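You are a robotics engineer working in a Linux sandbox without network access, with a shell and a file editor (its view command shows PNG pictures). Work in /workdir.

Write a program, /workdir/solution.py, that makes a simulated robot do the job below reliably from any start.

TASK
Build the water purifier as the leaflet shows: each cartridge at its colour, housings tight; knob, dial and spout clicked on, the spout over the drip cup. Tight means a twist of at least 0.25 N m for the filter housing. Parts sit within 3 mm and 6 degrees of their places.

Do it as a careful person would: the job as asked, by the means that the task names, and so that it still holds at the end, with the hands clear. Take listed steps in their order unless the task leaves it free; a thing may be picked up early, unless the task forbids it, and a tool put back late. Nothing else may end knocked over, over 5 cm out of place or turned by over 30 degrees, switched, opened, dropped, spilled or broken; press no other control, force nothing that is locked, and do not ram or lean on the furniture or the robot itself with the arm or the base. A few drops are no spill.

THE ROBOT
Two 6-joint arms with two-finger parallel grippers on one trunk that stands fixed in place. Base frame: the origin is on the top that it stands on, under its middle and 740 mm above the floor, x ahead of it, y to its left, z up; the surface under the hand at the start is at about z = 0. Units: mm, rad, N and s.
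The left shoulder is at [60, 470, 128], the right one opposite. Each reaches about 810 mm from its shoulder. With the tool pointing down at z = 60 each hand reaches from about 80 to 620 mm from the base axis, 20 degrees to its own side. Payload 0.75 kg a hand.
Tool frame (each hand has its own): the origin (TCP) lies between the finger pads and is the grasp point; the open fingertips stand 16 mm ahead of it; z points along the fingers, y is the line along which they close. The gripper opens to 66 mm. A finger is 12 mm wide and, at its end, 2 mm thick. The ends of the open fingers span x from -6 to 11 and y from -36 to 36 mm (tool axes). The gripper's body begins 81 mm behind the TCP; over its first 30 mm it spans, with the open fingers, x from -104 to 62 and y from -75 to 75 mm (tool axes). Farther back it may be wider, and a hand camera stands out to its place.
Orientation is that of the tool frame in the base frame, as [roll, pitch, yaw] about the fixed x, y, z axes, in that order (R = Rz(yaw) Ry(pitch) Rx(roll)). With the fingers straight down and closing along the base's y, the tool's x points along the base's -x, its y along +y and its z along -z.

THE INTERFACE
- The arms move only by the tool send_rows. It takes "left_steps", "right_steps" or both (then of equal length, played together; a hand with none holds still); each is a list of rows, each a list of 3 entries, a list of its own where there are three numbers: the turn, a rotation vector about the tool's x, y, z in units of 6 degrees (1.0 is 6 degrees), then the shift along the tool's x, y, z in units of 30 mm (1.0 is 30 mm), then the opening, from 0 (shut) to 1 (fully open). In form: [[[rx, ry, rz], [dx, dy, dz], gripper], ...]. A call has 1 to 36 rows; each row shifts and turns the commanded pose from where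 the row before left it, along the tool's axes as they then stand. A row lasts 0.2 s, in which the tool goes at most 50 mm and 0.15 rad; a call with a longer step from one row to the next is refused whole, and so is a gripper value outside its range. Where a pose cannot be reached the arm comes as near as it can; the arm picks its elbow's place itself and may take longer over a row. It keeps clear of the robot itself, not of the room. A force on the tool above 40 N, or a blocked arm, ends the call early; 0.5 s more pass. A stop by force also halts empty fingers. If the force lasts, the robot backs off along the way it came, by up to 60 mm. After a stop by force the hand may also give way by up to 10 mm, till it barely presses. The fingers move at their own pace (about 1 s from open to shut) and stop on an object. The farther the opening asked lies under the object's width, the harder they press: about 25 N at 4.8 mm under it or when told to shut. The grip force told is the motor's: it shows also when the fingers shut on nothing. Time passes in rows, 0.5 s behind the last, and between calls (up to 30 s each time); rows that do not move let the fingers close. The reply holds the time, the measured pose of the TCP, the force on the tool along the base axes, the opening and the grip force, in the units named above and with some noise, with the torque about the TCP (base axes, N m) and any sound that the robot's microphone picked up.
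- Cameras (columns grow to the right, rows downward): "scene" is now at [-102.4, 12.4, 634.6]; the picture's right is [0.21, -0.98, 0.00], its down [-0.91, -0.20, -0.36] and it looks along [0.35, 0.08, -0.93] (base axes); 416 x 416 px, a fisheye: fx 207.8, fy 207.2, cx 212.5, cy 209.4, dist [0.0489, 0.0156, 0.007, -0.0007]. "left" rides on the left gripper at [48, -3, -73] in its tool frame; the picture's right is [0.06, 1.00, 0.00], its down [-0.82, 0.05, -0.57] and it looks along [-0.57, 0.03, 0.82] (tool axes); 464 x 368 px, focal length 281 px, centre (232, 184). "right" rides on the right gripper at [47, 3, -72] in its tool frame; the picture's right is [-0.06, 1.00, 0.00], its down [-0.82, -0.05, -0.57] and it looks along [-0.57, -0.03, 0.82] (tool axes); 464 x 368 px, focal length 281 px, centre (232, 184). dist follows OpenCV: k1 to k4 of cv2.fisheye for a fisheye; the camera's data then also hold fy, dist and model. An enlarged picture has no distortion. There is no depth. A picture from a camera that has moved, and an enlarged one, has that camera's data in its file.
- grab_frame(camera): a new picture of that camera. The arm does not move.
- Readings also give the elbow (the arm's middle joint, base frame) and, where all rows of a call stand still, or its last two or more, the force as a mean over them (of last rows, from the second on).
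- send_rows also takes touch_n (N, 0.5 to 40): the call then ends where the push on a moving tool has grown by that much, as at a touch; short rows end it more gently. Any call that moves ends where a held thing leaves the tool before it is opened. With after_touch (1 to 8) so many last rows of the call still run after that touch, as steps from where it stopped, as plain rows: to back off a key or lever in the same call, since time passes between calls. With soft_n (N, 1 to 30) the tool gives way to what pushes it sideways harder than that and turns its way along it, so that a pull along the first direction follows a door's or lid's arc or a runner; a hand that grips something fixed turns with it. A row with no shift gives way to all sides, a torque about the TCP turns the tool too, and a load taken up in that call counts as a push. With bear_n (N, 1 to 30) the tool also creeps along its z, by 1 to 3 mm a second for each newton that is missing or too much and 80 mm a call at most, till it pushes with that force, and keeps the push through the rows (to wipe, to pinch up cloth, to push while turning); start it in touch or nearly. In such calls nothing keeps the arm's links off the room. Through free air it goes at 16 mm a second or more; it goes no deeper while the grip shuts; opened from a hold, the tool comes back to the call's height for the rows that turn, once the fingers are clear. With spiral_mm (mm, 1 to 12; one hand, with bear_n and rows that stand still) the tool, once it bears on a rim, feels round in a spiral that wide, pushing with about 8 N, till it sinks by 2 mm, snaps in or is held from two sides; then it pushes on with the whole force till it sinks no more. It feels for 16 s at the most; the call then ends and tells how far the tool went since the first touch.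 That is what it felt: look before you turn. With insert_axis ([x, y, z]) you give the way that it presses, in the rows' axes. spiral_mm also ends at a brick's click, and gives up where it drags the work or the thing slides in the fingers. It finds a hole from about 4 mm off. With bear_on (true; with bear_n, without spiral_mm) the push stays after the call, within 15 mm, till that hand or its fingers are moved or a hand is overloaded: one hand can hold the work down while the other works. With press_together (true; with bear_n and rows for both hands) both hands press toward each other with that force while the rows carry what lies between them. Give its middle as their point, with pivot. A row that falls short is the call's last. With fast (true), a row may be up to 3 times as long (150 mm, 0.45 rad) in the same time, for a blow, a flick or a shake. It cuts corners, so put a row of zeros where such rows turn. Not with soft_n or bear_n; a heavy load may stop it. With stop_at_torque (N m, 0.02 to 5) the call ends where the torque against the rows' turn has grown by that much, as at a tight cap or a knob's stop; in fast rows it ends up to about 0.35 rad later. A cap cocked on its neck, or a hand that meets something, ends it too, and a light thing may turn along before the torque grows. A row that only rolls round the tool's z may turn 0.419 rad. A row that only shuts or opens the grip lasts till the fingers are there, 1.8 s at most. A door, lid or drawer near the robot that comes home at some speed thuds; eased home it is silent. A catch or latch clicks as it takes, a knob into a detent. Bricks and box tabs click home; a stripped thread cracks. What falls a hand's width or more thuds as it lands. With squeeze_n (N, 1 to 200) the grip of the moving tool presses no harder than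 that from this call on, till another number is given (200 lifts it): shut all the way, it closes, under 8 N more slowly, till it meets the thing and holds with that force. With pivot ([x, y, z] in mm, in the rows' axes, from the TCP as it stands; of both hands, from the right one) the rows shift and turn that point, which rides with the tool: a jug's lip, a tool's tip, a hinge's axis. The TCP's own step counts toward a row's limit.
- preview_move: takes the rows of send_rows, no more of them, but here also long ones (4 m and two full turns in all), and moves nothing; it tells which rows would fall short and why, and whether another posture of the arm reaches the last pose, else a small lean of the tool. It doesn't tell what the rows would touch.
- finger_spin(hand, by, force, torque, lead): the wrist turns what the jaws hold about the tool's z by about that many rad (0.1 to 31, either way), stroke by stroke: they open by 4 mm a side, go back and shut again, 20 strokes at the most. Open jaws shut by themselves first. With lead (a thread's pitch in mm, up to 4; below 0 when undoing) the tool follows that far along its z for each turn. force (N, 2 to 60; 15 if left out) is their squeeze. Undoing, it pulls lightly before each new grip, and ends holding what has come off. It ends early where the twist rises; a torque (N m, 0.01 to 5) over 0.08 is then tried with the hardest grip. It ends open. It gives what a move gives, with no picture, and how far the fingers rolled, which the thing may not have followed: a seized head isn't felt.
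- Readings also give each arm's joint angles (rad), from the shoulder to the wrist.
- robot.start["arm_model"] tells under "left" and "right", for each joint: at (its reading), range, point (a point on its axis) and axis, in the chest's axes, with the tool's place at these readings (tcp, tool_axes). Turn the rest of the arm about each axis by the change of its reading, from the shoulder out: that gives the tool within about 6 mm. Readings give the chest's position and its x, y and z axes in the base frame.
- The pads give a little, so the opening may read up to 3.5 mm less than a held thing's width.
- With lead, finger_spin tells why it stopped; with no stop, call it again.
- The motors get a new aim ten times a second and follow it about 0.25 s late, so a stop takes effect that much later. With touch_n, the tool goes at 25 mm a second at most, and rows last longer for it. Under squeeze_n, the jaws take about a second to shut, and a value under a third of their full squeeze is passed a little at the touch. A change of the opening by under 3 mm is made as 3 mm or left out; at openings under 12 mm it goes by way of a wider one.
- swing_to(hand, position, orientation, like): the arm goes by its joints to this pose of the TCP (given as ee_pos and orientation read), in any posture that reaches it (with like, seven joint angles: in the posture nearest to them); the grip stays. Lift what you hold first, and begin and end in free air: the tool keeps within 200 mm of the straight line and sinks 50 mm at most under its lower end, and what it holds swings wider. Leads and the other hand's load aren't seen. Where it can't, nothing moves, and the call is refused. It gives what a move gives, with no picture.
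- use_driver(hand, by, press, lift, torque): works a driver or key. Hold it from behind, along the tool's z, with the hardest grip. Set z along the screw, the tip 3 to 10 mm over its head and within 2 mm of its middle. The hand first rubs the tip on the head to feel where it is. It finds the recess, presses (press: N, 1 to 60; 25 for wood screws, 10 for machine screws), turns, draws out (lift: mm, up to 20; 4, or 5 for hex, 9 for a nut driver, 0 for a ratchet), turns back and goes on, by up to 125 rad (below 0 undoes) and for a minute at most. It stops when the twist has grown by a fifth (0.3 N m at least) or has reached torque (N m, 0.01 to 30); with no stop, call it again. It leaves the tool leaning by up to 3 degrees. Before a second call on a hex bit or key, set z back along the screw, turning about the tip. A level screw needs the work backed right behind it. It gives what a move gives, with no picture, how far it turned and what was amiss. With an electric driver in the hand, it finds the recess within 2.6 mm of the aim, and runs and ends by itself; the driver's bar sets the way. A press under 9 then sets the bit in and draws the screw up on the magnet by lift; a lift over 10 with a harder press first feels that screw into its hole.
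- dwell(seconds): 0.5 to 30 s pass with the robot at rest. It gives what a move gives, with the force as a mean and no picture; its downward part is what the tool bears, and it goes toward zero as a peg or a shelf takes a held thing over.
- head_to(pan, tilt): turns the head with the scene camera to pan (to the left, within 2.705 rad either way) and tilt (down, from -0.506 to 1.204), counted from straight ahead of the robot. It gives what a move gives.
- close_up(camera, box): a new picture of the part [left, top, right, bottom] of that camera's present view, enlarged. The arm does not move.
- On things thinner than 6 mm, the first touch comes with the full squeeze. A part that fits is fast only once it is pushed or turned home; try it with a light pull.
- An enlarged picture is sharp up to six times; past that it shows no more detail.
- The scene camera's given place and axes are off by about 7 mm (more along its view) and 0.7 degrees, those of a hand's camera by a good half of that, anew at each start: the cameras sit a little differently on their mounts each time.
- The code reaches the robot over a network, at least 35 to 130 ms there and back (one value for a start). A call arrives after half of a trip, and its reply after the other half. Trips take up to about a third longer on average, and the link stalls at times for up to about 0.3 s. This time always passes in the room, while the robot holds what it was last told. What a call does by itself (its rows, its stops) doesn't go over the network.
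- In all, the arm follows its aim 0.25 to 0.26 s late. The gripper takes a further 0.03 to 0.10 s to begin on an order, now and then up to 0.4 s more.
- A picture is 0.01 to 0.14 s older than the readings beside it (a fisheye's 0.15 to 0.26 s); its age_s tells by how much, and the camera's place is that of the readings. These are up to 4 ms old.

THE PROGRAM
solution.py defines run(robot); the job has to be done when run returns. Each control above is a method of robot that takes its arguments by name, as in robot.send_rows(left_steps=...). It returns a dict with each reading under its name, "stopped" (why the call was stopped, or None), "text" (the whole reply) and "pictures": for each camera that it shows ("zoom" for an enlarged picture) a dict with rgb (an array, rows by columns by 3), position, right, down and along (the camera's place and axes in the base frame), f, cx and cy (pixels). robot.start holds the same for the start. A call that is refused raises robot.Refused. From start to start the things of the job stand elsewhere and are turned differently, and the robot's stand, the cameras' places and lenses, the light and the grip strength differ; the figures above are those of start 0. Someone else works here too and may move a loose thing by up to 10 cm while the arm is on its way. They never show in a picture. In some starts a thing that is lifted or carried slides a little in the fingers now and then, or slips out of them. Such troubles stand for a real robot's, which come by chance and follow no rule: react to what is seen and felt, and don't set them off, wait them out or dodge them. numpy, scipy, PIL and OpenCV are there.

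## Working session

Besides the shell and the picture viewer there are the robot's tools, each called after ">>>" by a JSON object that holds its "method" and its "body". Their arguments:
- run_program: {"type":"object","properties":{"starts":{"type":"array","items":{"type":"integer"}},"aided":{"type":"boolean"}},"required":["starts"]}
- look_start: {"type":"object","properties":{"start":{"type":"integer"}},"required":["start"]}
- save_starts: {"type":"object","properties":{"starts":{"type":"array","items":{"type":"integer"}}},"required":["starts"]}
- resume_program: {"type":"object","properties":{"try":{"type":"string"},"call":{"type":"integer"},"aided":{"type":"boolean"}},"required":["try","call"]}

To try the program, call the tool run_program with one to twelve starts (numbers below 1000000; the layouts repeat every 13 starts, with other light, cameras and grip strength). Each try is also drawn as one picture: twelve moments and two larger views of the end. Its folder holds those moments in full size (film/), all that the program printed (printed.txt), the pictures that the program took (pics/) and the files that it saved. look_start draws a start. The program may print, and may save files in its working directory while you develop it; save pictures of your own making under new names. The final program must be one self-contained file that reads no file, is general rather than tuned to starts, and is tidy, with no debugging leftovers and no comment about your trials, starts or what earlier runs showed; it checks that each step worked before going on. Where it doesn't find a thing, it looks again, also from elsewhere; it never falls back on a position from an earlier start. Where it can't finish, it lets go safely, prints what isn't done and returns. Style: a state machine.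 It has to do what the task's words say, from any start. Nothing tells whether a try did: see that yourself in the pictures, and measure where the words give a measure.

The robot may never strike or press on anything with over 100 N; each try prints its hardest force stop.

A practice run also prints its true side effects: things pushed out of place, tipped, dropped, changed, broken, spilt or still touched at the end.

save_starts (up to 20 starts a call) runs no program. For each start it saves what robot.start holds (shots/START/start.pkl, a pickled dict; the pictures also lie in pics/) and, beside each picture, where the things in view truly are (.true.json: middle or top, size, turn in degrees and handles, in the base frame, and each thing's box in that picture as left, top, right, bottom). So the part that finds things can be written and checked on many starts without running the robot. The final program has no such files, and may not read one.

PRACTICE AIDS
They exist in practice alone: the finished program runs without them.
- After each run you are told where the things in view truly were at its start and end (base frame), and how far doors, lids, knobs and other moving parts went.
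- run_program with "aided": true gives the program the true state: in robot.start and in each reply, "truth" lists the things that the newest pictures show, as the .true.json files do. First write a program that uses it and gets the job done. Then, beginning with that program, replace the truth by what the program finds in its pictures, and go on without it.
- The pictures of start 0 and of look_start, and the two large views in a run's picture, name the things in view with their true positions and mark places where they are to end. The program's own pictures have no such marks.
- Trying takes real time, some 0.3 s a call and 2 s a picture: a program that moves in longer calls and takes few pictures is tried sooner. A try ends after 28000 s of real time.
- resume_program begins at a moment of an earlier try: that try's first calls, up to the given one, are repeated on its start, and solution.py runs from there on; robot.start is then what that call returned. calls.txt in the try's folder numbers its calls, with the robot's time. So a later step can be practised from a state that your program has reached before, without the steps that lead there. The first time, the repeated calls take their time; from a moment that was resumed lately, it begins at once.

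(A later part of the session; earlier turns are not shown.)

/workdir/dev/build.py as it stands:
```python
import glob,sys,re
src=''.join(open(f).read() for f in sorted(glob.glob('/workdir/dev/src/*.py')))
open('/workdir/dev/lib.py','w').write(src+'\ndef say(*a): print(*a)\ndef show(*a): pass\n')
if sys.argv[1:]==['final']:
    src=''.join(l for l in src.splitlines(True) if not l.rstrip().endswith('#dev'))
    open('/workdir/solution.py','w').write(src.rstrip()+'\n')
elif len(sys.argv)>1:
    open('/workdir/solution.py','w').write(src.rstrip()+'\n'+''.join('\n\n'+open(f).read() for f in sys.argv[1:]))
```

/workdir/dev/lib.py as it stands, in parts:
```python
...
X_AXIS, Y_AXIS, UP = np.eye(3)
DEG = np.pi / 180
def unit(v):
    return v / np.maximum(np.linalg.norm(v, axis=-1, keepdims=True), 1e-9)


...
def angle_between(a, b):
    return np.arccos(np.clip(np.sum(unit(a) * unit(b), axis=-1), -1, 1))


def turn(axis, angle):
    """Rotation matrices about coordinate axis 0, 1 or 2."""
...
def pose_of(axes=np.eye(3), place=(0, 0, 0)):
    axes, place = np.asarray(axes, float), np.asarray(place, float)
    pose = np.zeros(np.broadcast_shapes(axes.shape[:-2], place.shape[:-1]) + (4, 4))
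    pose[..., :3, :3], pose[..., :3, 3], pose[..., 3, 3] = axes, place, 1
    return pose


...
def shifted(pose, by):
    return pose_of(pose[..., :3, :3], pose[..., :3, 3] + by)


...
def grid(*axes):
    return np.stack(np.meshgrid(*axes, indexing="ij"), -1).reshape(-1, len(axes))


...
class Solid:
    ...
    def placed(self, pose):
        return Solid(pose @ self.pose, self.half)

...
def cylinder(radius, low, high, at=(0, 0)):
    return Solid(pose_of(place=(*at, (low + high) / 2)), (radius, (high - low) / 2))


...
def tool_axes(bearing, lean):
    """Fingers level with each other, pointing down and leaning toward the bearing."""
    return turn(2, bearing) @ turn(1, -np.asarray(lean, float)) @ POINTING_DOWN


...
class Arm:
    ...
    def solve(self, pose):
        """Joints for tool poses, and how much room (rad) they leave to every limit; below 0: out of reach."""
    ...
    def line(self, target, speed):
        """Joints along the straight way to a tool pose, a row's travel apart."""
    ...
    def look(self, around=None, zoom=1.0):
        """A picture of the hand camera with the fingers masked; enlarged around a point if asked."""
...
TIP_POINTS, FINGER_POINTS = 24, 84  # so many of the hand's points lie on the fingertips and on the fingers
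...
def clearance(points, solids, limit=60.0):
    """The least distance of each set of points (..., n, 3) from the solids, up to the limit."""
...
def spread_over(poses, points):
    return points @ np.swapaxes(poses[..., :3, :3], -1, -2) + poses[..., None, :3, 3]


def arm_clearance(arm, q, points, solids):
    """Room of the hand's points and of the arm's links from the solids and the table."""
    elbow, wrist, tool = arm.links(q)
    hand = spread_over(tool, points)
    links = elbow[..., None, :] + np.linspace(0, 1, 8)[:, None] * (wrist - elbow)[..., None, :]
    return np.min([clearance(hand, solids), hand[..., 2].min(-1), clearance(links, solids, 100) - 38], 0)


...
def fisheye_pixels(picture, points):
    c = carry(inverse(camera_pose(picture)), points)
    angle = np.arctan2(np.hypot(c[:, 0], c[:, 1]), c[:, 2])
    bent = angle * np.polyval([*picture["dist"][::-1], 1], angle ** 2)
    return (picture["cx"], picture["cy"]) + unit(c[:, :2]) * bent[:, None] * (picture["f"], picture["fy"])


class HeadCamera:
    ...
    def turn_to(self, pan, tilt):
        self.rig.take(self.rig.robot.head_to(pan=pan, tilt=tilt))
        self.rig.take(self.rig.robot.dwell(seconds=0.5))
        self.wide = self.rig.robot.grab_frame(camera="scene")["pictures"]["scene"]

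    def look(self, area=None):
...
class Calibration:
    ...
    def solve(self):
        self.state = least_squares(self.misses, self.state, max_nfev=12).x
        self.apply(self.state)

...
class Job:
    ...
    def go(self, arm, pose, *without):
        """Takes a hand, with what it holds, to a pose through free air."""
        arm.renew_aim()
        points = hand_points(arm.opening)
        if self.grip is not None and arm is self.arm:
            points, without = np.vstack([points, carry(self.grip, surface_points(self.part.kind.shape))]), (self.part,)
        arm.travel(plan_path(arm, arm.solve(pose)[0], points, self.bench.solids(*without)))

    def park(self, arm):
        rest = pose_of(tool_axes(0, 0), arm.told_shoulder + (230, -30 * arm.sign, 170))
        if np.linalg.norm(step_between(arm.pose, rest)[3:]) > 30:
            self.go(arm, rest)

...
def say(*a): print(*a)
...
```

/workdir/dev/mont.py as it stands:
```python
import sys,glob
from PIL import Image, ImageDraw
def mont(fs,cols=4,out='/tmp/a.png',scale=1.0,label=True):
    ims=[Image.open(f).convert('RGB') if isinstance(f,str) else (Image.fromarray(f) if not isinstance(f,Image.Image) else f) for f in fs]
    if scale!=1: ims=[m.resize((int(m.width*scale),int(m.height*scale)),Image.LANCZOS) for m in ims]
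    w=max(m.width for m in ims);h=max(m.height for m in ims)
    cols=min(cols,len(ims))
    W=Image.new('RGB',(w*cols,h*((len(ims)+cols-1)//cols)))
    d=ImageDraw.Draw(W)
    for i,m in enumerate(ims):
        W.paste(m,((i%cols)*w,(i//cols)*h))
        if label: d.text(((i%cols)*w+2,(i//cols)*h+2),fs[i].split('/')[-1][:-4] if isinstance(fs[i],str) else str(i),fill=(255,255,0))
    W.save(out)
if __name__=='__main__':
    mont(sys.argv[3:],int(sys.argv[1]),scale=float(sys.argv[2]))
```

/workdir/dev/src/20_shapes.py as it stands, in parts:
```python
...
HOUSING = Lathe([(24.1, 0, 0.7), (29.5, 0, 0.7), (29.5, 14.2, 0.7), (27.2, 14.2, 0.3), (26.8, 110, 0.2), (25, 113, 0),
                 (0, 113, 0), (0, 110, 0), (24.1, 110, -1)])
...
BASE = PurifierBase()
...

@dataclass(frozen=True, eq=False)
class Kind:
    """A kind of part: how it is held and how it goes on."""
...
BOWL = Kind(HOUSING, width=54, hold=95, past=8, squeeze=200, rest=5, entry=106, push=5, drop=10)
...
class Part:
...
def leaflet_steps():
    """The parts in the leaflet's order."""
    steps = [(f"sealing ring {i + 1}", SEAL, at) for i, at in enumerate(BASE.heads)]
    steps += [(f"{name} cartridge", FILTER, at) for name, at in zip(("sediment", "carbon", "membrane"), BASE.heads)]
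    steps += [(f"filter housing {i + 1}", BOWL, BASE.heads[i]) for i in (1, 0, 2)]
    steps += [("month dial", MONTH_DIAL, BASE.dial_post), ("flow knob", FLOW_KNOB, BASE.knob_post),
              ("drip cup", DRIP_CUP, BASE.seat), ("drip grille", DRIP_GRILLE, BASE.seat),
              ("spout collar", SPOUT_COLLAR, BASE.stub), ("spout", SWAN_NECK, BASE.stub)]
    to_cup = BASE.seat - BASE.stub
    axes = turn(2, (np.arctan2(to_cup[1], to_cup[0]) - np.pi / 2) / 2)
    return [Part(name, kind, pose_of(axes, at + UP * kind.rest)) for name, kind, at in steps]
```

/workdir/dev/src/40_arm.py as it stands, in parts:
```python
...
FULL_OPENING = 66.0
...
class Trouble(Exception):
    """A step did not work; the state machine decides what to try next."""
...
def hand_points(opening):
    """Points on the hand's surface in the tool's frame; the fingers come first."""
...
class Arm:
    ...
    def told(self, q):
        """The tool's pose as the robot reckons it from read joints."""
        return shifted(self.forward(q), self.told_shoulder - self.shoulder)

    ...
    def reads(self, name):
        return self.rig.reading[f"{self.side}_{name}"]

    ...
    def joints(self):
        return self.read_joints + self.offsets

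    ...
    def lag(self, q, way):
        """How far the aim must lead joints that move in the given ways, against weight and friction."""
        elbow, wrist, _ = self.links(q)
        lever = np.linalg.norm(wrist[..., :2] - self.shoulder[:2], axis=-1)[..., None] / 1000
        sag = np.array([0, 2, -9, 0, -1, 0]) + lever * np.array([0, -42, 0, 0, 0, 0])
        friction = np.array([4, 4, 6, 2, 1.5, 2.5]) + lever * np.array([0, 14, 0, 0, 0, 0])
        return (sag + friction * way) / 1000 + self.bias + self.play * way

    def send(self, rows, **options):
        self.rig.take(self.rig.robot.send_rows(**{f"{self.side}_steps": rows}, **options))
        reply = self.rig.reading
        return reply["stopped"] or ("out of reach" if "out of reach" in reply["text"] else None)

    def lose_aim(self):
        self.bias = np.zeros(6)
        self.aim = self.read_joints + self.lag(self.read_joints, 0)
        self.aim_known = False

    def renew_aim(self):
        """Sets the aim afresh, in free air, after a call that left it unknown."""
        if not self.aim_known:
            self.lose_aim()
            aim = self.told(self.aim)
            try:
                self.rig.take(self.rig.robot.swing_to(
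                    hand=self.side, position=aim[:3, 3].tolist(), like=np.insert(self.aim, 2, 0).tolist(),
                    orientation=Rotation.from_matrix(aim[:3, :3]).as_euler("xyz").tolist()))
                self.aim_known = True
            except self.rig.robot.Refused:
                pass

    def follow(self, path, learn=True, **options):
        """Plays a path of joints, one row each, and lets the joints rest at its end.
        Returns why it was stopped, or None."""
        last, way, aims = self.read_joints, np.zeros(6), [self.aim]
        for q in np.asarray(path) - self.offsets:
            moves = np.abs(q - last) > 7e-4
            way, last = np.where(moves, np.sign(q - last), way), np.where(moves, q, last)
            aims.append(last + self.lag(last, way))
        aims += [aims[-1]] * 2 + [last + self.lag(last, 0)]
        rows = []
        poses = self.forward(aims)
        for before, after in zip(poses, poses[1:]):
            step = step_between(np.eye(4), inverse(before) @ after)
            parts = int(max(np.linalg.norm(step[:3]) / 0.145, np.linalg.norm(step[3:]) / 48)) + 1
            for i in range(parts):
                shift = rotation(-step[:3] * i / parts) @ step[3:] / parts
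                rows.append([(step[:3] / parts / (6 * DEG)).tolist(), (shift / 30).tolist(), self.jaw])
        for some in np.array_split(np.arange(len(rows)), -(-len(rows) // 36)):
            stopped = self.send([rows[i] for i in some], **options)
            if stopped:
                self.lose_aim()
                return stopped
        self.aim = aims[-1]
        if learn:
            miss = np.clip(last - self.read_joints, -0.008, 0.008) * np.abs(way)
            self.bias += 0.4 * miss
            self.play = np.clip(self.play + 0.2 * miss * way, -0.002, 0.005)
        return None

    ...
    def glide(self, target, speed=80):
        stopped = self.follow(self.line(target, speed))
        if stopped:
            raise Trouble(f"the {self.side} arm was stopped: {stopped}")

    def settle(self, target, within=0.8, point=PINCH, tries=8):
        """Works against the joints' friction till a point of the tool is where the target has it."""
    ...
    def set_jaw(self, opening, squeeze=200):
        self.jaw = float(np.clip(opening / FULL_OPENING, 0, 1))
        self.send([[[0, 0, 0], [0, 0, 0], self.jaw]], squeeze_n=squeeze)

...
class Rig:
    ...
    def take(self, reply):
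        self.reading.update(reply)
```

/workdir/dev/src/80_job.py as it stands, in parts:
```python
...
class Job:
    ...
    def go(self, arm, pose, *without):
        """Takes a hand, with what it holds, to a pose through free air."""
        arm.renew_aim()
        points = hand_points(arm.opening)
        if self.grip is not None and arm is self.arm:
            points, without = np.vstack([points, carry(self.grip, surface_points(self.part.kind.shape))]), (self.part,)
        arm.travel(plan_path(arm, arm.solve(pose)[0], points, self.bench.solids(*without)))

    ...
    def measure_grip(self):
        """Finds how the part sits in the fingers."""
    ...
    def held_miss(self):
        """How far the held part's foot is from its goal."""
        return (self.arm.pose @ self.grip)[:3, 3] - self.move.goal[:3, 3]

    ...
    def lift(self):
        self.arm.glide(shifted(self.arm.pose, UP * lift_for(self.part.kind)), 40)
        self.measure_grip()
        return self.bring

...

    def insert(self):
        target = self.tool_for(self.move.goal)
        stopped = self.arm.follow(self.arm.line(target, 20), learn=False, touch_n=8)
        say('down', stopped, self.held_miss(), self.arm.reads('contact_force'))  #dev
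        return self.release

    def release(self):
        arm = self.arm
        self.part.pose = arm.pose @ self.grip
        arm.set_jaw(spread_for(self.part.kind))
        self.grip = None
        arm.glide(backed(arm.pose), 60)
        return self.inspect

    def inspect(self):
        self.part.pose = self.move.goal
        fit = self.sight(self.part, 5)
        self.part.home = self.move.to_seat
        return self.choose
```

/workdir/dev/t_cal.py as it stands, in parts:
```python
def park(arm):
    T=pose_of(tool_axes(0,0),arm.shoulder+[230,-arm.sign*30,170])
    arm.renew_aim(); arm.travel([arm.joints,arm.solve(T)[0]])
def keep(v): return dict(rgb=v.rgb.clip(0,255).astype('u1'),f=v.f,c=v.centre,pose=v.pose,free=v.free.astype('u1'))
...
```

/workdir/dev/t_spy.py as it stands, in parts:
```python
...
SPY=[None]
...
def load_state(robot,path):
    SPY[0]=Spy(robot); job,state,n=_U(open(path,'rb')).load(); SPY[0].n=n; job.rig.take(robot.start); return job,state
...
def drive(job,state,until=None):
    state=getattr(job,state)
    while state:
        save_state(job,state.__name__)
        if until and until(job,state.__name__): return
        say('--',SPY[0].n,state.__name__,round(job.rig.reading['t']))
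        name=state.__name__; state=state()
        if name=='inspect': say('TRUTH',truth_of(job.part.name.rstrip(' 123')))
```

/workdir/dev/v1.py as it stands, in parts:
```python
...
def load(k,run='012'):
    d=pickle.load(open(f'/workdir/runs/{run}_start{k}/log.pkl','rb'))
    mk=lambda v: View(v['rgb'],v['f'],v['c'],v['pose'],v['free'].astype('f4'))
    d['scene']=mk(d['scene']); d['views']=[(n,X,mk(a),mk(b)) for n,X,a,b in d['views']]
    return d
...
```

```bash
cd /workdir
python3 - <<'E'
import json
d=json.load(open('start0/pics/000_scene.true.json')) if __import__('os').path.exists('start0/pics/000_scene.true.json') else json.load(open('shots/0/pics/000_scene.true.json'))
print(str(d)[:1500])
E
ls runs | head -20; ls runs/00[1-4]*/ | head -60; ls /tmp/*.png dev/*.png 2>/dev/null
```

```text
{'time_s': 0.0, 'things': [{'name': 'purifier base', 'centre': [273.0, 33.0, 28.0], 'size': [324.0, 150.0, 56.0], 'yaw': 156.0, 'tilt': 0, 'foot_top_z': [0.0, 56.0], 'box': [183, 135, 270, 222]}, {'name': 'sealing ring', 'centre': [377.0, 315.0, 17.0], 'size': [59.0, 59.0, 5.0], 'yaw': -79.0, 'tilt': 0, 'foot_top_z': [14.0, 19.0], 'box': [154, 133, 171, 146]}, {'name': 'sediment cartridge', 'centre': [318.0, -372.0, 48.0], 'size': [40.0, 40.0, 95.0], 'yaw': -26.0, 'tilt': 0, 'foot_top_z': [0.0, 95.0], 'box': [329, 170, 353, 192]}, {'name': 'sealing ring', 'centre': [360.0, 403.0, 17.0], 'size': [59.0, 59.0, 5.0], 'yaw': -79.0, 'tilt': 0, 'foot_top_z': [14.0, 19.0], 'box': [134, 134, 148, 147]}, {'name': 'carbon cartridge', 'centre': [261.0, -470.0, 48.0], 'size': [40.0, 40.0, 95.0], 'yaw': -103.0, 'tilt': 0, 'foot_top_z': [0.0, 95.0], 'box': [352, 190, 376, 210]}, {'name': 'sealing ring', 'centre': [343.0, 492.0, 17.0], 'size': [59.0, 59.0, 5.0], 'yaw': -79.0, 'tilt': 0, 'foot_top_z':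 [14.0, 19.0], 'box': [113, 135, 128, 148]}, {'name': 'membrane cartridge', 'centre': [395.0, -259.0, 48.0], 'size': [40.0, 40.0, 95.0], 'yaw': 60.0, 'tilt': 0, 'foot_top_z': [0.0, 95.0], 'box': [302, 144, 324, 169]}, {'name': 'spout collar', 'centre': [248.0, 264.0, 5.0], 'size': [36.0, 36.0, 10.0], 'yaw': -68.0, 'tilt': 0, 'foot_top_z': [0.0, 10.0], 'box': [160, 165, 170, 175]}, {'name': 'drip cup', 'centre': [196.0, -228.0, 11.0], 'size': [54.0, 54.0, 22.0], 'yaw': 112.0, 'tilt': 0, 'foot_top_
002_start0
003_start0
004_start0
004_start2
004_start8
005_start8
006_start8
007_start8
008_start15
008_start8
009_start8
010_start8
011_start8
012_start0
012_start3
012_start8
013_start14
013_start15
013_start17
013_start18
runs/002_start0/:
calls.txt
film
film.png
pics
printed.txt
solution.py

runs/003_start0/:
calls.txt
film
film.png
pics
printed.txt
solution.py

runs/004_start0/:
calls.txt
film
film.png
log.pkl
pics
printed.txt
solution.py

runs/004_start2/:
calls.txt
film
film.png
log.pkl
pics
printed.txt
solution.py

runs/004_start8/:
calls.txt
film
film.png
log.pkl
pics
printed.txt
solution.py
/tmp/a.png
```

```bash
cd /workdir/dev; cat > e1.py <<'E'
def run(robot):
    job,state=load_state(robot,'/workdir/runs/020_start14/s0257_choose.pkl'); robot=SPY[0]
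    job.park(job.arm)
    job.head.turn_to(0,0.6); w=job.head.wide
    for i,(y,z,s) in enumerate([(0,133,110),(-70,190,50),(70,190,50),(-70,70,50),(70,70,50)]):
        c=fisheye_pixels(w,np.array([[659.,y,z]]))[0]
        p=robot.close_up(camera='scene',box=np.round(np.r_[c-s/2,c+s/2]).astype(int).tolist())['pictures']['zoom']
        cv2.imwrite('v%d.jpg'%i,p['rgb'][...,::-1])
    arm=job.arm
    for i,(y,z) in enumerate([(-70,170),(-70,70)]):
        R=tool_axes(0.3,0.9); T=pose_of(R,np.array([659.,y,z])-R@(arm.mount[:3,3]+arm.mount[:3,2]*260))
        if arm.solve(T)[1]<0: say('no',i); continue
        job.go(arm,T); cv2.imwrite('v1%d.jpg'%i,arm.look().rgb[...,::-1])
E
python3 - <<'E'
import cv2,glob,pickle
print(glob.glob('/workdir/runs/00[23]_start0/pics/*.png'))
E
```

```text
['/workdir/runs/002_start0/pics/008_zoom.png', '/workdir/runs/002_start0/pics/000_scene.png', '/workdir/runs/002_start0/pics/005_zoom.png', '/workdir/runs/002_start0/pics/000_left.png', '/workdir/runs/002_start0/pics/007_zoom.png', '/workdir/runs/002_start0/pics/009_zoom.png', '/workdir/runs/002_start0/pics/000_right.png', '/workdir/runs/002_start0/pics/006_zoom.png', '/workdir/runs/002_start0/pics/004_scene.png', '/workdir/runs/003_start0/pics/033_zoom.png', '/workdir/runs/003_start0/pics/032_right.png', '/workdir/runs/003_start0/pics/000_scene.png', '/workdir/runs/003_start0/pics/042_right.png', '/workdir/runs/003_start0/pics/023_zoom.png', '/workdir/runs/003_start0/pics/018_right.png', '/workdir/runs/003_start0/pics/000_left.png', '/workdir/runs/003_start0/pics/022_right.png', '/workdir/runs/003_start0/pics/039_right.png', '/workdir/runs/003_start0/pics/035_right.png', '/workdir/runs/003_start0/pics/050_left.png', '/workdir/runs/003_start0/pics/029_right.png', '/workdir/runs/003_start0/pics/051_zoom.png',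 '/workdir/runs/003_start0/pics/040_zoom.png', '/workdir/runs/003_start0/pics/036_zoom.png', '/workdir/runs/003_start0/pics/000_right.png', '/workdir/runs/003_start0/pics/053_left.png', '/workdir/runs/003_start0/pics/027_zoom.png', '/workdir/runs/003_start0/pics/047_zoom.png', '/workdir/runs/003_start0/pics/043_zoom.png', '/workdir/runs/003_start0/pics/026_right.png', '/workdir/runs/003_start0/pics/046_left.png', '/workdir/runs/003_start0/pics/030_zoom.png', '/workdir/runs/003_start0/pics/054_zoom.png', '/workdir/runs/003_start0/pics/019_zoom.png']
```

```bash
cd /workdir/runs; python3 ../dev/mont.py 8 0.35 002_start0/pics/*zoom.png 003_start0/pics/*zoom.png
```

```text
(no output)
```

View /tmp/a.png

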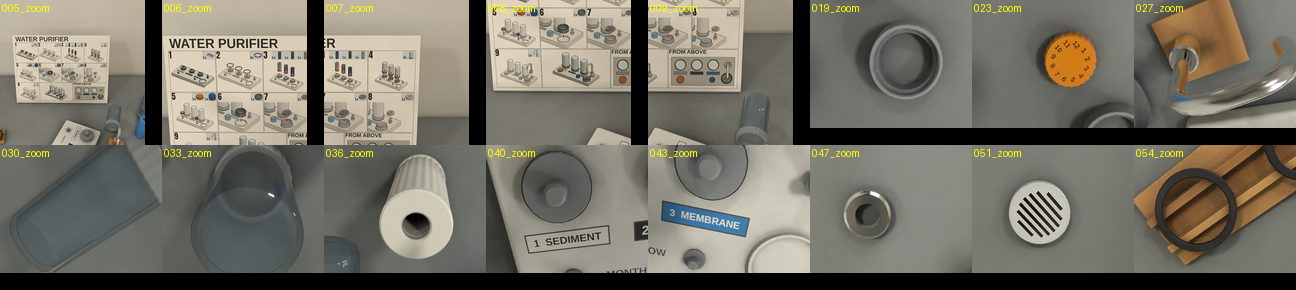

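```bash
cd /workdir/dev; cat > e1.py <<'E'
def run(robot):
    job,state=load_state(robot,'/workdir/runs/020_start14/s0257_choose.pkl'); robot=SPY[0]
    arm=job.arm; job.park(arm)
    for i,(y,z,zoom) in enumerate([(-100,55,2.0),(0,55,2.),(120,130,2.0),(115,55,2.0)]):
        for d in (240,270,300,330):
            R=tool_axes(0.2,0.65); X=np.array([640.,y,z]); T=pose_of(R,X-R@(arm.mount[:3,3]+arm.mount[:3,:3]@unit(np.array([0,-.25,1]))*d))
            if arm.solve(T)[1]>0 and T[2,3]>40: break
        else: say('no',i); continue
        try: job.go(arm,T)
        except Trouble: continue
        cv2.imwrite('v1%d.jpg'%i,arm.look(X,zoom*d/240).rgb[...,::-1])
E
python3 build.py t_spy.py e1.py
```

```text
(no output)
```

>>> {"method": "resume_program", "body": {"try": "020_start14", "call": 257}}

```text
start 14: the program ran to its end; ended at 425 s after 6 calls; force stops 0; side effects: none; picture: runs/023_start14/film.png
truly, at the start (base frame, mm): purifier base middle [243.0, -9.0, 28.0], turned 87.0 degrees; sealing ring middle [394.0, 170.0, 17.0], turned -93.0 degrees; sediment cartridge middle [324.0, -387.0, 48.0], turned -77.0 degrees; sealing ring middle [399.0, 260.0, 17.0], turned -93.0 degrees; carbon cartridge middle [311.0, -448.0, 48.0], turned -93.0 degrees; sealing ring middle [405.0, 350.0, 17.0], turned -93.0 degrees; membrane cartridge middle [344.0, -317.0, 48.0], turned 93.0 degrees; spout collar middle [487.0, -50.0, 5.0], turned 112.0 degrees; drip cup middle [196.0, -439.0, 11.0], turned 104.0 degrees; drip grille middle [504.0, 209.0, 5.0], turned -167.0 degrees; filter housing middle [457.0, -195.0, 29.0], turned 67.0 degrees; filter housing middle [453.0, -311.0, 29.0], turned 4.0 degrees; filter housing middle [415.0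, -480.0, 29.0], turned 157.0 degrees; swan-neck spout middle [291.0, -237.0, 73.0], turned -80.0 degrees; flow knob middle [476.0, -382.0, 10.0], turned 127.0 degrees; month dial middle [126.0, -290.0, 7.0], turned 80.0 degrees
truly, at the end (base frame, mm): purifier base middle [243.0, -9.0, 28.0], turned 87.0 degrees; sealing ring middle [212.0, 46.0, 29.0], turned 76.0 degrees; sediment cartridge middle [203.0, -121.0, 90.0], turned -65.0 degrees; sealing ring middle [204.0, -122.0, 29.0], turned 24.0 degrees; carbon cartridge middle [207.0, -38.0, 90.0], turned -38.0 degrees; membrane cartridge middle [212.0, 46.0, 90.0], turned -163.0 degrees; spout collar middle [487.0, -50.0, 5.0], turned 112.0 degrees; drip cup middle [196.0, -439.0, 11.0], turned 104.0 degrees; drip grille middle [504.0, 209.0, 5.0], turned -167.0 degrees; filter housing middle [457.0, -195.0, 29.0], turned 67.0 degrees; filter housing middle [453.0, -311.0, 29.0], turned 4.0 degrees; filter housing middle [208.0, -38.0, 98.0], turned -74.0 degrees; swan-neck spout middle [291.0, -237.0, 73.0], turned -80.0 degrees; flow knob middle [476.0, -382.0, 10.0], turned 127.0 degrees; month dial middle [126.0, -290.0, 7.0], turned 80.0 degrees; leaflet middle [659.0, 0.0, 133.0], turned -90.0 degrees
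[ WARN:0@15.687] global loadsave.cpp:1063 imwrite_ Unsupported depth image for selected encoder is fallbacked to CV_8U.
```

```bash
cd /workdir/runs/; cd $(ls -d * | tail -1); cat log.txt; python3 /workdir/dev/mont.py 2 1.5 $(ls v*.jpg | head -24)
```

```text
no 2
no 3
```

View /tmp/a.png

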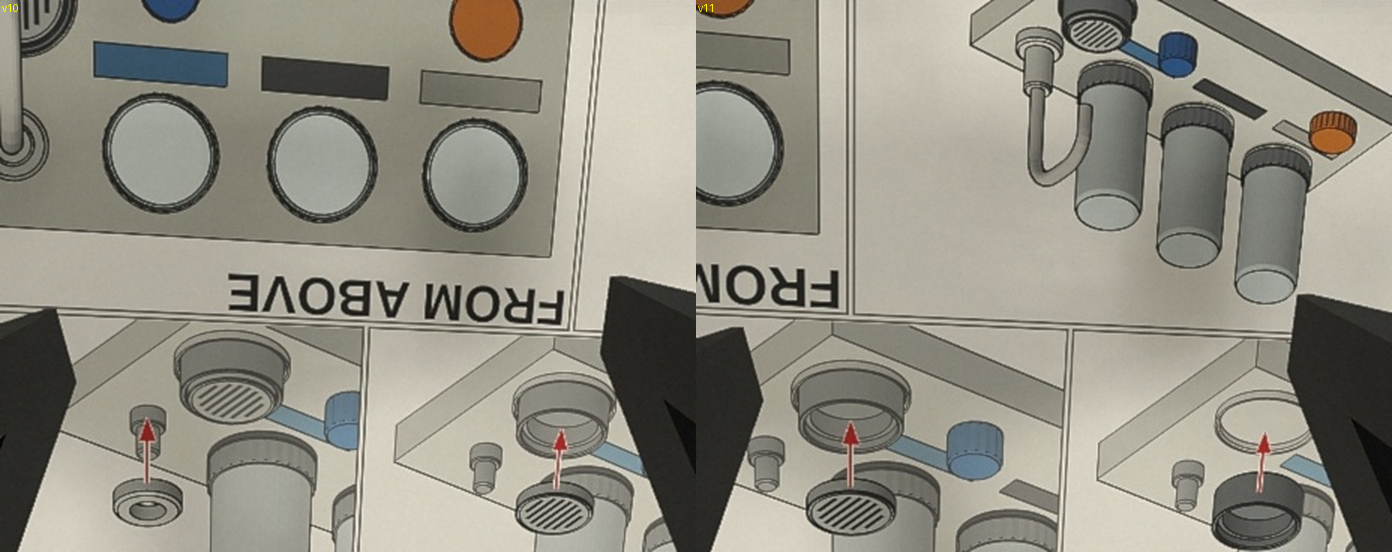

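```bash
cd /workdir/runs/023_start14; python3 - <<'E'
import cv2,numpy as np
im=cv2.imread('v10.jpg')
src=np.array([(160.5,153),(321,165),(474.5,175),(94,42),(228,52),(227,87),(94,76),(421,71),(542,81),(540,113),(420,103)])/1.5
dst=np.array([(53,35),(-31,35),(-115,35),(86,-16),(20,-16),(20,0),(86,0),(-82,-16),(-148,-16),(-148,0),(-82,0)],float)
H,_=cv2.findHomography(src,dst); print(np.round(cv2.perspectiveTransform(src[None],H)[0]-dst,1).tolist())
S=np.array([[6,0,-40*6],[0,-6,80*6],[0,0,1]])
out=cv2.warpPerspective(im,S@H,(720,800),flags=cv2.INTER_CUBIC)
P=lambda x,y:(int((x-40)*6),int((80-y)*6))
cv2.line(out,P(127,35),P(127,-34),(0,0,255),1); cv2.line(out,P(127,35),P(122,-34),(0,255,0),1); cv2.circle(out,P(122,-34),27*6,(255,0,0),1)
cv2.imwrite('/tmp/a.png',out[150:,200:])
E
```

```text
[[-0.1, -0.1], [0.2, 0.2], [0.1, -0.3], [0.1, 0.2], [-0.4, -0.7], [-0.3, 0.1], [0.2, 0.1], [0.6, 0.2], [0.1, -0.1], [-0.5, 0.2], [-0.0, 0.1]]
```

View /tmp/a.png

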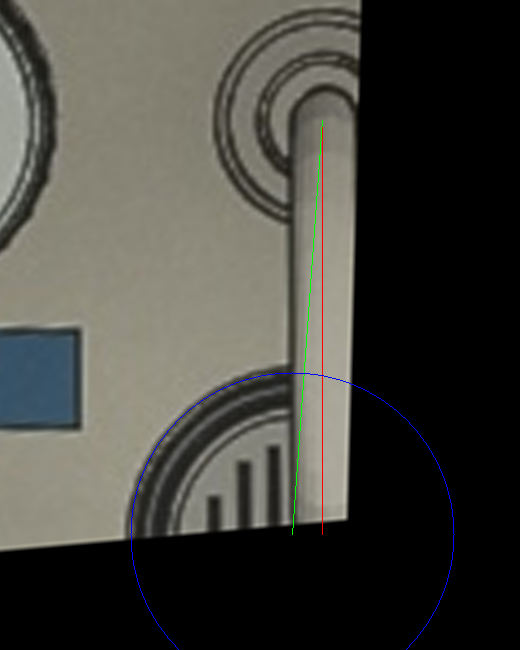

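```bash
cd /workdir/dev
python3 - <<'E'
p='src/20_shapes.py'; s=open(p).read()
s=s.replace('''    to_cup = BASE.seat - BASE.stub
    axes = turn(2, (np.arctan2(to_cup[1], to_cup[0]) - np.pi / 2) / 2)
    return [Part(name, kind, pose_of(axes, at + UP * kind.rest))''','''    return [Part(name, kind, pose_of(turn(2, -np.pi / 2), at + UP * kind.rest))''')
open(p,'w').write(s)
p='src/40_arm.py'; s=open(p).read()
old=s[s.index("    def send(self"):s.index("    def follow(self")]
s=s.replace(old,'''    def send(self, rows, **options):
        """Plays rows. Returns why they were stopped, or None."""
        self.rig.take(self.rig.robot.send_rows(**{f"{self.side}_steps": rows}, **options))
        reply = self.rig.reading
        return reply["stopped"] or ("out of reach" if "out of reach" in reply["text"] else None)

    def rest(self):
        """Aims the joints afresh at where they stand, after a call that left the aim unknown."""
        self.aim = self.read_joints
        aim = self.aim + self.lag(self.aim, 0)
        pose = self.told(aim)
        try:
            self.rig.take(self.rig.robot.swing_to(
                hand=self.side, position=pose[:3, 3].tolist(), like=np.insert(aim, 2, 0).tolist(),
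                orientation=Rotation.from_matrix(pose[:3, :3]).as_euler("xyz").tolist()))
            self.aim, self.aim_known = aim, True
        except self.rig.robot.Refused:
            self.aim_known = False

    def press(self, force, seconds=1.6, **options):
        """Bears straight down."""
        rows = [[[0, 0, 0], [0, 0, 0], self.jaw]] * int(seconds / 0.2)
        stopped = self.send(rows, bear_n=force, insert_axis=(-UP @ self.pose[:3, :3]).tolist(), **options)
        self.rest()
        return stopped

''')
s=s.replace("                self.lose_aim()\n","                self.rest()\n")
open(p,'w').write(s)
p='src/80_job.py'; s=open(p).read()
s=s.replace("        arm.renew_aim()\n","        if not arm.aim_known:\n            arm.rest()\n")
s=s.replace('''        self.measure_grip()
        if self.move.to_seat:''','''        if self.part.kind is not BOWL:
            self.measure_grip()
        if self.move.to_seat:''')
old=s[s.index("    def insert(self):"):s.index("    def release(self):")]
s=s.replace(old,'''    def insert(self):
        arm, kind = self.arm, self.part.kind
        drop = kind.drop * self.move.to_seat
        target = shifted(arm.pose, UP * (drop - 3 - self.held_miss()[2]))
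        stopped = arm.follow(arm.line(target, 20), learn=False, touch_n=6)
        say('down', bool(stopped), self.held_miss(), arm.reads('contact_force'))  #dev
        if self.held_miss()[2] > drop + 2:
            stopped = arm.press(max(kind.push, 8), 0.6, spiral_mm=5)
            say('spiral', stopped, self.held_miss(), arm.reads('contact_force'))  #dev
        if kind.push > 10:
            stopped = arm.press(kind.push)
            say('press', stopped, self.held_miss(), arm.reads('contact_force'))  #dev
        return self.release

''')
s=s.replace('''        self.part.home = self.move.to_seat
        return self.choose
''','''        if self.move.to_seat and self.part.kind is BOWL:
            return self.seize
        self.part.home = self.move.to_seat
        return self.choose

    def seize(self):
        """Takes a housing that stands on its thread from above."""
        self.move.arm, self.stroke = self.bench.plan_stroke(self.part)
        for arm in self.rig.arms:
            if arm is not self.arm:
                self.park(arm)
        arm, first = self.arm, self.stroke[0]
        say('stroke', arm.side, len(self.stroke), first[:3, 3], angle_between(first[:3, 2], -UP) / DEG)  #dev
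        over = shifted(first, UP * (self.move.goal[2, 3] + HOUSING.height + 40 - first[2, 3]))
        arm.set_jaw(FULL_OPENING)
        self.go(arm, over)
        arm.settle(over, 2)
        arm.glide(first, 40)
        arm.settle(first, 1.5)
        self.turned = 0.0
        return self.screw

    def screw(self):
        """One stroke of the wrist."""
        arm, count = self.arm, len(self.stroke) - 1
        if self.turned < 13.5:
            count, pace = min(count, int(np.ceil((13.6 - self.turned) / SPIN_STEP))), 0.14
        else:
            pace = 0.03
        sunk = (self.turned + SPIN_STEP * np.arange(count + 1)) * PITCH / (2 * np.pi)
        path = arm.solve(shifted(self.stroke[:count + 1], -UP * sunk[:, None]))[0]
        arm.set_jaw(0)
        before = arm.pose
        ticks = np.linspace(0, count, int(count * SPIN_STEP / pace) + 2)[1:]
        stopped = arm.follow(np.stack([np.interp(ticks, np.arange(count + 1), q) for q in path.T], 1), learn=False,
                             stop_at_torque=0.15)
        self.turned += (np.arctan2(*before[1::-1, 1]) - np.arctan2(*arm.pose[1::-1, 1]) + 0.3) % (2 * np.pi) - 0.3
        say('screw', stopped, 'turned %.2f' % self.turned, arm.reads('moment'), arm.opening)  #dev
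        if stopped:
            return self.tighten
        arm.set_jaw(FULL_OPENING)
        arm.follow(arm.solve(shifted(self.stroke[count::-1], -UP * sunk[-1]))[0])
        return self.screw

    def tighten(self):
        arm = self.arm
        for _ in range(10):
            about = -UP @ arm.pose[:3, :3]
            arm.send([[(about * 0.02 / (6 * DEG)).tolist(), [0, 0, 0], 0.0]] + [[[0, 0, 0], [0, 0, 0], 0.0]] * 3)
            say('twist', arm.reads('moment'), arm.joints[5])  #dev
            if arm.reads("moment")[2] > 0.55:
                break
        arm.set_jaw(FULL_OPENING)
        arm.rest()
        arm.glide(shifted(arm.pose, UP * (self.move.goal[2, 3] + HOUSING.height + 40 - arm.pose[2, 3])), 60)
        self.part.home = True
        return self.choose
''')
open(p,'w').write(s)
p='src/55_bench.py'; s=open(p).read()
s=s.replace('''@dataclass
class Move:''','''SPIN_STEP = 7.5 * DEG  # between the tool's poses along a screwing stroke
PITCH = 4.0


@dataclass
class Move:''')
s=s.rstrip()+'''

    def plan_stroke(self, part):
        """The hand and the row of tool poses that turn a housing farthest, as upright as they can."""
        seat = self.base @ part.seat
        solids = self.solids(part) + [cylinder(HOUSING.radius - 3, 0, 50).placed(seat)]
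        top = seat[:3, 3] + UP * (BOWL.drop + HOUSING.height)
        bearings = -np.arange(0, 4 * np.pi, SPIN_STEP)
        points = hand_points(FULL_OPENING)
        ways = []
        for lean, depth in grid(np.array([0, 4, -4, 8, -8, 13, -13, 20, -20]) * DEG, (22, 34, 46, 58)):
            tools = pose_of(tool_axes(bearings, lean), top - depth * UP)
            for arm in self.arms:
                q, room = arm.solve(tools)
                able = (room > 0) & (np.abs(q[:, 5] - arm.offsets[5]) < 2.9)
                if not able.any():
                    continue
                able &= arm_clearance(arm, arm.solve(shifted(tools, -BOWL.drop * UP))[0], points, solids) > 5
                able &= clearance(spread_over(tools, points[FINGER_POINTS:]),
                                  [cylinder(27, 0, top[2], top[:2])]) > 7
                joined = able[:-1] & able[1:] & (np.abs(np.diff(q, axis=0)).max(1) < 0.4)
                enters = arm.solve(shifted(tools, UP * (depth + 25)))[1] > -0.1
                for first in np.flatnonzero(able[:len(tools) // 2]):
                    count = np.argmin(np.r_[joined[first:first + 36], False])
                    merit = np.log(count + 0.01) - 5 * abs(lean) - depth / 80 + min(room[first], 0.2)
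                    ways.append((merit, arm, tools[first:first + count + 1]))
        merit, arm, stroke = max(ways, key=lambda way: way[0], default=(0, None, []))
        if len(stroke) < 5:
            raise Trouble(f"no hand can turn the {part.name}")
        return arm, stroke


'''
open(p,'w').write(s)
E
sed -i 's/arm.renew_aim(); /arm.rest(); /' t_cal.py
cat > e1.py <<'E'
def run(robot):
    job,state=load_state(robot,'/workdir/runs/020_start14/s0257_choose.pkl')
    for p,n in zip(job.bench.parts,leaflet_steps()): p.seat=n.seat
    job.part.home=False
    drive(job,'seize')
E
python3 - <<'E'
p='/workdir/dev/t_spy.py'; s=open(p).read()
s=s.replace("if name=='inspect':","if name in('inspect','tighten'):")
open(p,'w').write(s)
E
python3 build.py t_spy.py e1.py
```

```text
(no output)
```

>>> {"method": "resume_program", "body": {"try": "020_start14", "call": 257, "aided": true}}

```text
start 14: the program crashed; ended at 1145 s after 311 calls; force stops 0; side effects: none; picture: runs/024_start14/film.png
truly, at the start (base frame, mm): purifier base middle [243.0, -9.0, 28.0], turned 87.0 degrees; sealing ring middle [394.0, 170.0, 17.0], turned -93.0 degrees; sediment cartridge middle [324.0, -387.0, 48.0], turned -77.0 degrees; sealing ring middle [399.0, 260.0, 17.0], turned -93.0 degrees; carbon cartridge middle [311.0, -448.0, 48.0], turned -93.0 degrees; sealing ring middle [405.0, 350.0, 17.0], turned -93.0 degrees; membrane cartridge middle [344.0, -317.0, 48.0], turned 93.0 degrees; spout collar middle [487.0, -50.0, 5.0], turned 112.0 degrees; drip cup middle [196.0, -439.0, 11.0], turned 104.0 degrees; drip grille middle [504.0, 209.0, 5.0], turned -167.0 degrees; filter housing middle [457.0, -195.0, 29.0], turned 67.0 degrees; filter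 housing middle [453.0, -311.0, 29.0], turned 4.0 degrees; filter housing middle [415.0, -480.0, 29.0], turned 157.0 degrees; swan-neck spout middle [291.0, -237.0, 73.0], turned -80.0 degrees; flow knob middle [476.0, -382.0, 10.0], turned 127.0 degrees; month dial middle [126.0, -290.0, 7.0], turned 80.0 degrees
truly, at the end (base frame, mm): purifier base middle [243.0, -8.0, 28.0], turned 87.0 degrees; sediment cartridge middle [203.0, -121.0, 90.0], turned -65.0 degrees; carbon cartridge middle [207.0, -37.0, 90.0], turned -37.0 degrees; membrane cartridge middle [211.0, 46.0, 90.0], turned -164.0 degrees; spout collar middle [487.0, -50.0, 5.0], turned 112.0 degrees; drip cup middle [198.0, -444.0, 11.0], turned 100.0 degrees; drip grille middle [504.0, 209.0, 5.0], turned -167.0 degrees; filter housing middle [211.0, 47.0, 89.0], turned -77.0 degrees; filter housing middle [203.0, -121.0, 87.0], turned 117.0 degrees; filter housing middle [207.0, -37.0, 87.0], turned 99.0 degrees; swan-neck spout middle [291.0, -238.0, 73.0], turned -80.0 degrees; month dial middle [281.0, -125.0, 36.0], turned 118.0 degrees; peg block middle [313.0, -234.0, 14.0], turned -80.0 degrees; ribbed board middle [399.0, 260.0, 7.0], turned -93.0 degrees
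Traceback (most recent call last):
  File "solution.py", line 1718, in run
    drive(job,'seize')
    ~~~~~^^^^^^^^^^^^^
  File "solution.py", line 1710, in drive
    name=state.__name__; state=state()
                               ~~~~~^^
  File "solution.py", line 1524, in bring
    self.go(self.arm, shifted(self.tool_for(self.move.goal), UP * rise))
    ~~~~~~~^^^^^^^^^^^^^^^^^^^^^^^^^^^^^^^^^^^^^^^^^^^^^^^^^^^^^^^^^^^^^
  File "solution.py", line 1408, in go
    arm.travel(plan_path(arm, arm.solve(pose)[0], points, self.bench.solids(*without)))
    ~~~~~~~~~~^^^^^^^^^^^^^^^^^^^^^^^^^^^^^^^^^^^^^^^^^^^^^^^^^^^^^^^^^^^^^^^^^^^^^^^^^
  File "solution.py", line 902, in travel
    raise Trouble(f"the {self.side} arm was stopped: {stopped}")
<run_path>.Trouble: the right arm was stopped: stopped in row 5 (right hand): the held thing left the tool; the commanded pose is now the measured one
```

```bash
cd /workdir/runs/; cd $(ls -d * | tail -1); grep -v "^--" log.txt | cut -c1-220; cat printed.txt | tail; grep -i "sound\|click\|crack\|REFUSED" texts.txt | cut -c1-300
```

```text
stroke right 37 [211.29 -37.02 132.  ] 0.0
screw None turned 4.71 [-0.47, 0.2, 0.06] 52.8
screw None turned 9.41 [-0.1, 0.12, 0.1] 52.8
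screw None turned 13.73 [0.67, -0.24, -0.1] 52.8
screw stopped in row 7 (right hand): the torque grew by the amount asked; the commanded pose is now the measured one turned 15.83 [-0.31, 0.14, 0.04] 52.8
twist [0.12, 0.28, 0.48] -0.7243885049750683
twist [-0.04, 0.5, 0.61] -0.7057301674099757
TRUTH [-31.  33.] z[31.0, 144.0] tilt 0 yaw 12 base [243.0, -9.0, 28.0] 87.0
PLAN filter housing 1 right merit 1.16 [ 370. -460.] leans 5.9999999999999645 85.0
sight filter housing 1 found 0.95 vis 0.36 [-0.02  0.27  0.19 -4.38 -3.06 -1.24]
grasp err 0.6 opening 53.6 force 32.1 shift [0.1 0.  0.1]
grip found 0.83 vis 0.26 [-0.15  0.47  0.28  0.37 -0.09  0.17] opening 53.6
aligned 0.3 [ 0.15 -0.2   3.77]
down False [-0.37 -0.15 -2.54] [-0.3, 1.7, -1.4]
sight filter housing 1 found 0.87 vis 0.35 [-0.04  0.16  0.    1.9   3.22 -5.51]
TRUTH [-31.  33.] z[31.0, 144.0] tilt 0 yaw 12 base [243.0, -9.0, 28.0] 87.0
PLAN filter housing 1 right merit 1.93 seat leans 0.0 0.0
sight filter housing 1 found 0.83 vis 1.00 [-0.14 -0.36  0.    1.64  0.48 -2.74]
grasp err 0.5 opening 52.8 force 31.5 shift [0.49 0.21 0.09]
grip found 0.83 vis 0.88 [-0.39 -0.23 -0.   -0.04  0.19  0.2 ] opening 52.8
base found 0.93 vis 0.05 [-0.03 -0.01 -0.06  0.53 -0.44  0.27] sd [0.36 0.37 0.58]
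aligned 0.4 [  0.31   0.14 110.13]
down True [  0.74   0.98 104.14] [0.4, 1.3, -0.2]
spiral None [-3.33  1.3  27.77] [-2.5, -3.9, -2.1]
sight filter housing 1 found 0.68 vis 0.88 [ 0.21 -0.17  0.    0.25  0.46 -0.89]
TRUTH [-115.   33.] z[41.0, 154.0] tilt 0 yaw -130 ; [-31.  33.] z[31.0, 144.0] tilt 0 yaw 12 base [243.0, -9.0, 28.0] 87.0
stroke right 16 [ 207.49 -120.93  132.  ] 0.0
screw None turned 1.96 [0.42, 0.24, -0.02] 53.0
screw None turned 3.93 [0.64, 0.2, 0.06] 53.0
screw None turned 5.89 [0.4, 0.26, 0.14] 53.0
screw None turned 7.84 [0.18, 0.31, 0.02] 53.3
screw None turned 9.81 [0.37, 0.24, -0.02] 53.3
screw None turned 11.77 [0.04, 0.29, 0.14] 53.0
screw None turned 13.73 [-0.04, 0.23, 0.14] 53.0
screw None turned 15.69 [0.3, 0.17, -0.06] 53.0
screw stopped in row 12 (right hand): the torque grew by the amount asked; the commanded pose is now the measured one turned 16.00 [-0.16, 0.09, 0.03] 53.0
twist [-0.33, 0.28, 0.41] -1.0052092907012797
twist [-0.32, 0.42, 0.56] -0.9896227020590007
TRUTH [-115.   33.] z[31.0, 144.0] tilt 0 yaw 30 ; [-31.  33.] z[31.0, 144.0] tilt 0 yaw 12 base [243.0, -9.0, 28.0] 87.0
PLAN filter housing 3 right merit 0.51 [ 450. -180.] leans 3.99999999999995 95.0
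sight filter housing 3 found 0.96 vis 0.37 [-0.01  0.   -0.14 -3.06 -4.92 -0.54]
grasp err 0.4 opening 53.6 force 31.6 shift [ 0.1   0.21 -0.1 ]
grip found 0.81 vis 0.29 [ 0.04  1.01  0.31 -2.77  0.53  1.72] opening 53.6
aligned 1.1 [0.82 0.69 4.15]
down True [ 0.21  0.29 -1.55] [0.6, 0.5, -1.3]
sight filter housing 3 found 0.74 vis 0.40 [ 0.14 -0.04  0.    0.82 11.39  1.14]
TRUTH [-115.   33.] z[31.0, 144.0] tilt 0 yaw 30 ; [-31.  33.] z[31.0, 144.0] tilt 0 yaw 12 base [243.0, -9.0, 28.0] 87.0
PLAN filter housing 3 right merit 1.60 seat leans 15.999999999999993 15.999999999999993
sight filter housing 3 found 0.78 vis 0.80 [ 0.47 -0.6   0.    2.58  0.24 -2.22]
grasp err 0.5 opening 53.3 force 31.3 shift [-1.35 -0.22 -0.12]
grip found 0.90 vis 0.64 [-0.04 -0.91 -0.02  0.01 -0.35  0.37] opening 53.3
base found 0.76 vis 0.04 [-0.    0.02 -0.09  1.1  -0.51 -0.15] sd [0.44 0.63 0.69]
aligned 2.4 [  0.02  -0.49 112.4 ]
down True [ 1.65  0.68 99.15] [4.1, 9.2, 3.5]
spiral None [-4.5  -1.52 15.91] [0.7, 1.7, 0.2]
sight filter housing 3 found 0.69 vis 0.53 [ 1.91 -2.48 -0.01 -1.97 -1.07  1.08]
TRUTH [49. 39.] z[39.0, 156.0] tilt 3 yaw -86 ; [-115.   33.] z[31.0, 144.0] tilt 0 yaw 30 ; [-31.  33.] z[31.0, 144.0] tilt 0 yaw 12 base [243.0, -9.0, 28.0] 87.0
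stroke left 28 [215.09  46.9  132.  ] 3.99999999999995
screw None turned 3.54 [-0.19, -0.09, 0.1] 52.8
screw None turned 7.07 [-0.42, 0.08, 0.07] 52.8
screw None turned 10.60 [-0.71, 0.25, 0.1] 52.8
screw None turned 13.61 [-0.38, 0.05, 0.06] 52.8
screw stopped in row 3 (left hand): the torque grew by the amount asked; the commanded pose is now the measured one turned 13.66 [0.38, 0.03, -0.01] 53.3
twist [-0.32, -0.04, 0.18] 1.350419915977863
twist [-0.37, -0.05, 0.14] 1.3310690934404705
twist [0.75, 0.01, 0.14] 1.3032635874966094
twist [-0.06, 0.02, 0.13] 1.2831251537395287
twist [-0.02, -0.02, 0.14] 1.2663004349069762
twist [-0.22, -0.02, 0.17] 1.2486759685127957
twist [-0.28, 0.02, 0.16] 1.2232397249462195
twist [-0.23, 0.05, 0.13] 1.206012067843731
twist [-0.06, 0.01, 0.14] 1.1816856549361099
twist [0.01, 0.05, 0.13] 1.164821734133008
TRUTH [53. 35.] z[33.0, 146.0] tilt 0 yaw -164 ; [-115.   34.] z[31.0, 144.0] tilt 0 yaw 30 ; [-31.  34.] z[31.0, 144.0] tilt 0 yaw 12 base [243.0, -8.0, 28.0] 87.0
PLAN month dial right merit 1.82 seat leans 24.000000000000004 24.000000000000004
sight month dial found 0.76 vis 1.00 [ 0.11  0.02  0.   -2.19 -0.47 -1.19]
grasp err 0.9 opening 39.0 force 31.8 shift [ 0.38  0.48 -0.2 ]
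grip found 0.67 vis 0.73 [ 0.04  1.08  0.02  1.06 -0.08  1.53] opening 39.0
grip found 0.67 vis 0.73 [ 0.01  0.46  0.01  0.02 -0.66 -1.21] opening 39.0
base found 0.98 vis 0.12 [-0.02 -0.01  0.01  0.22  0.21 -0.59] sd [0.11 0.16 0.36]
aligned 0.9 [-0.56  0.58 13.73]
down True [-0.69  0.11  1.75] [5.5, 7.2, 0.2]
press None [ 0.3   0.4  -1.52] [4.2, 6.0, -1.2]
sight month dial found 0.71 vis 1.00 [ 0.01  0.    0.   -0.04  0.02  0.07]
TRUTH [-115.  -44.] z[29.0, 43.0] tilt 0 yaw 31 base [243.0, -8.0, 28.0] 87.0
PLAN flow knob right merit 1.97 seat leans 24.000000000000004 24.000000000000004
sight flow knob found 0.71 vis 1.00 [ 0.   -0.07  0.   -3.38 -3.25 -2.16]
grasp err 0.8 opening 28.9 force 32.4 shift [-0. -0. -0.]
grip found 0.76 vis 0.66 [-0.1   0.59 -0.02  0.27 -0.38  0.87] opening 28.9
grip found 0.75 vis 0.66 [ 0.02  0.16  0.   -0.01  0.12  0.42] opening 28.9
base found 0.91 vis 0.16 [ 0.12  0.01 -0.12 -0.02 -0.04  0.74] sd [0.09 0.12 0.26]
aligned 0.8 [-0.32 -0.74 13.94]
down True [ 0.55  0.1  13.27] [3.6, 5.8, -0.9]
spiral stopped in row 2 (right hand): it sank and bears again, or is held from two sides; the commanded pose is now the measured one [-0.97  0.03 -0.94] [4.8, 6.1, 0.5]
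press None [-0.77  0.39 -1.82] [1.7, 2.5, -1.7]
sight flow knob found 0.68 vis 1.00 [-0.07  0.23  0.01 -0.21 -0.81 -0.83]
TRUTH [ 49. -43.] z[29.0, 49.0] tilt 0 yaw 12 base [243.0, -8.0, 28.0] 87.0
PLAN drip cup right merit 1.02 seat leans 39.99999999999999 39.99999999999999
sight drip cup found 0.73 vis 1.00 [-0.23  0.29 -0.1  -2.65 -1.94 -3.48]
grasp err 1.0 opening 53.6 force 16.0 shift [ 0.21  0.15 -0.22]
grip found 0.78 vis 0.85 [ 0.49 -0.04  0.44  0.41 -0.5  -0.28] opening 53.6
                               ~~~~~^^
  File "solution.py", line 1524, in bring
    self.go(self.arm, shifted(self.tool_for(self.move.goal), UP * rise))
    ~~~~~~~^^^^^^^^^^^^^^^^^^^^^^^^^^^^^^^^^^^^^^^^^^^^^^^^^^^^^^^^^^^^^
  File "solution.py", line 1408, in go
    arm.travel(plan_path(arm, arm.solve(pose)[0], points, self.bench.solids(*without)))
    ~~~~~~~~~~^^^^^^^^^^^^^^^^^^^^^^^^^^^^^^^^^^^^^^^^^^^^^^^^^^^^^^^^^^^^^^^^^^^^^^^^^
  File "solution.py", line 902, in travel
    raise Trouble(f"the {self.side} arm was stopped: {stopped}")
<run_path>.Trouble: the right arm was stopped: stopped in row 5 (right hand): the held thing left the tool; the commanded pose is now the measured one
```

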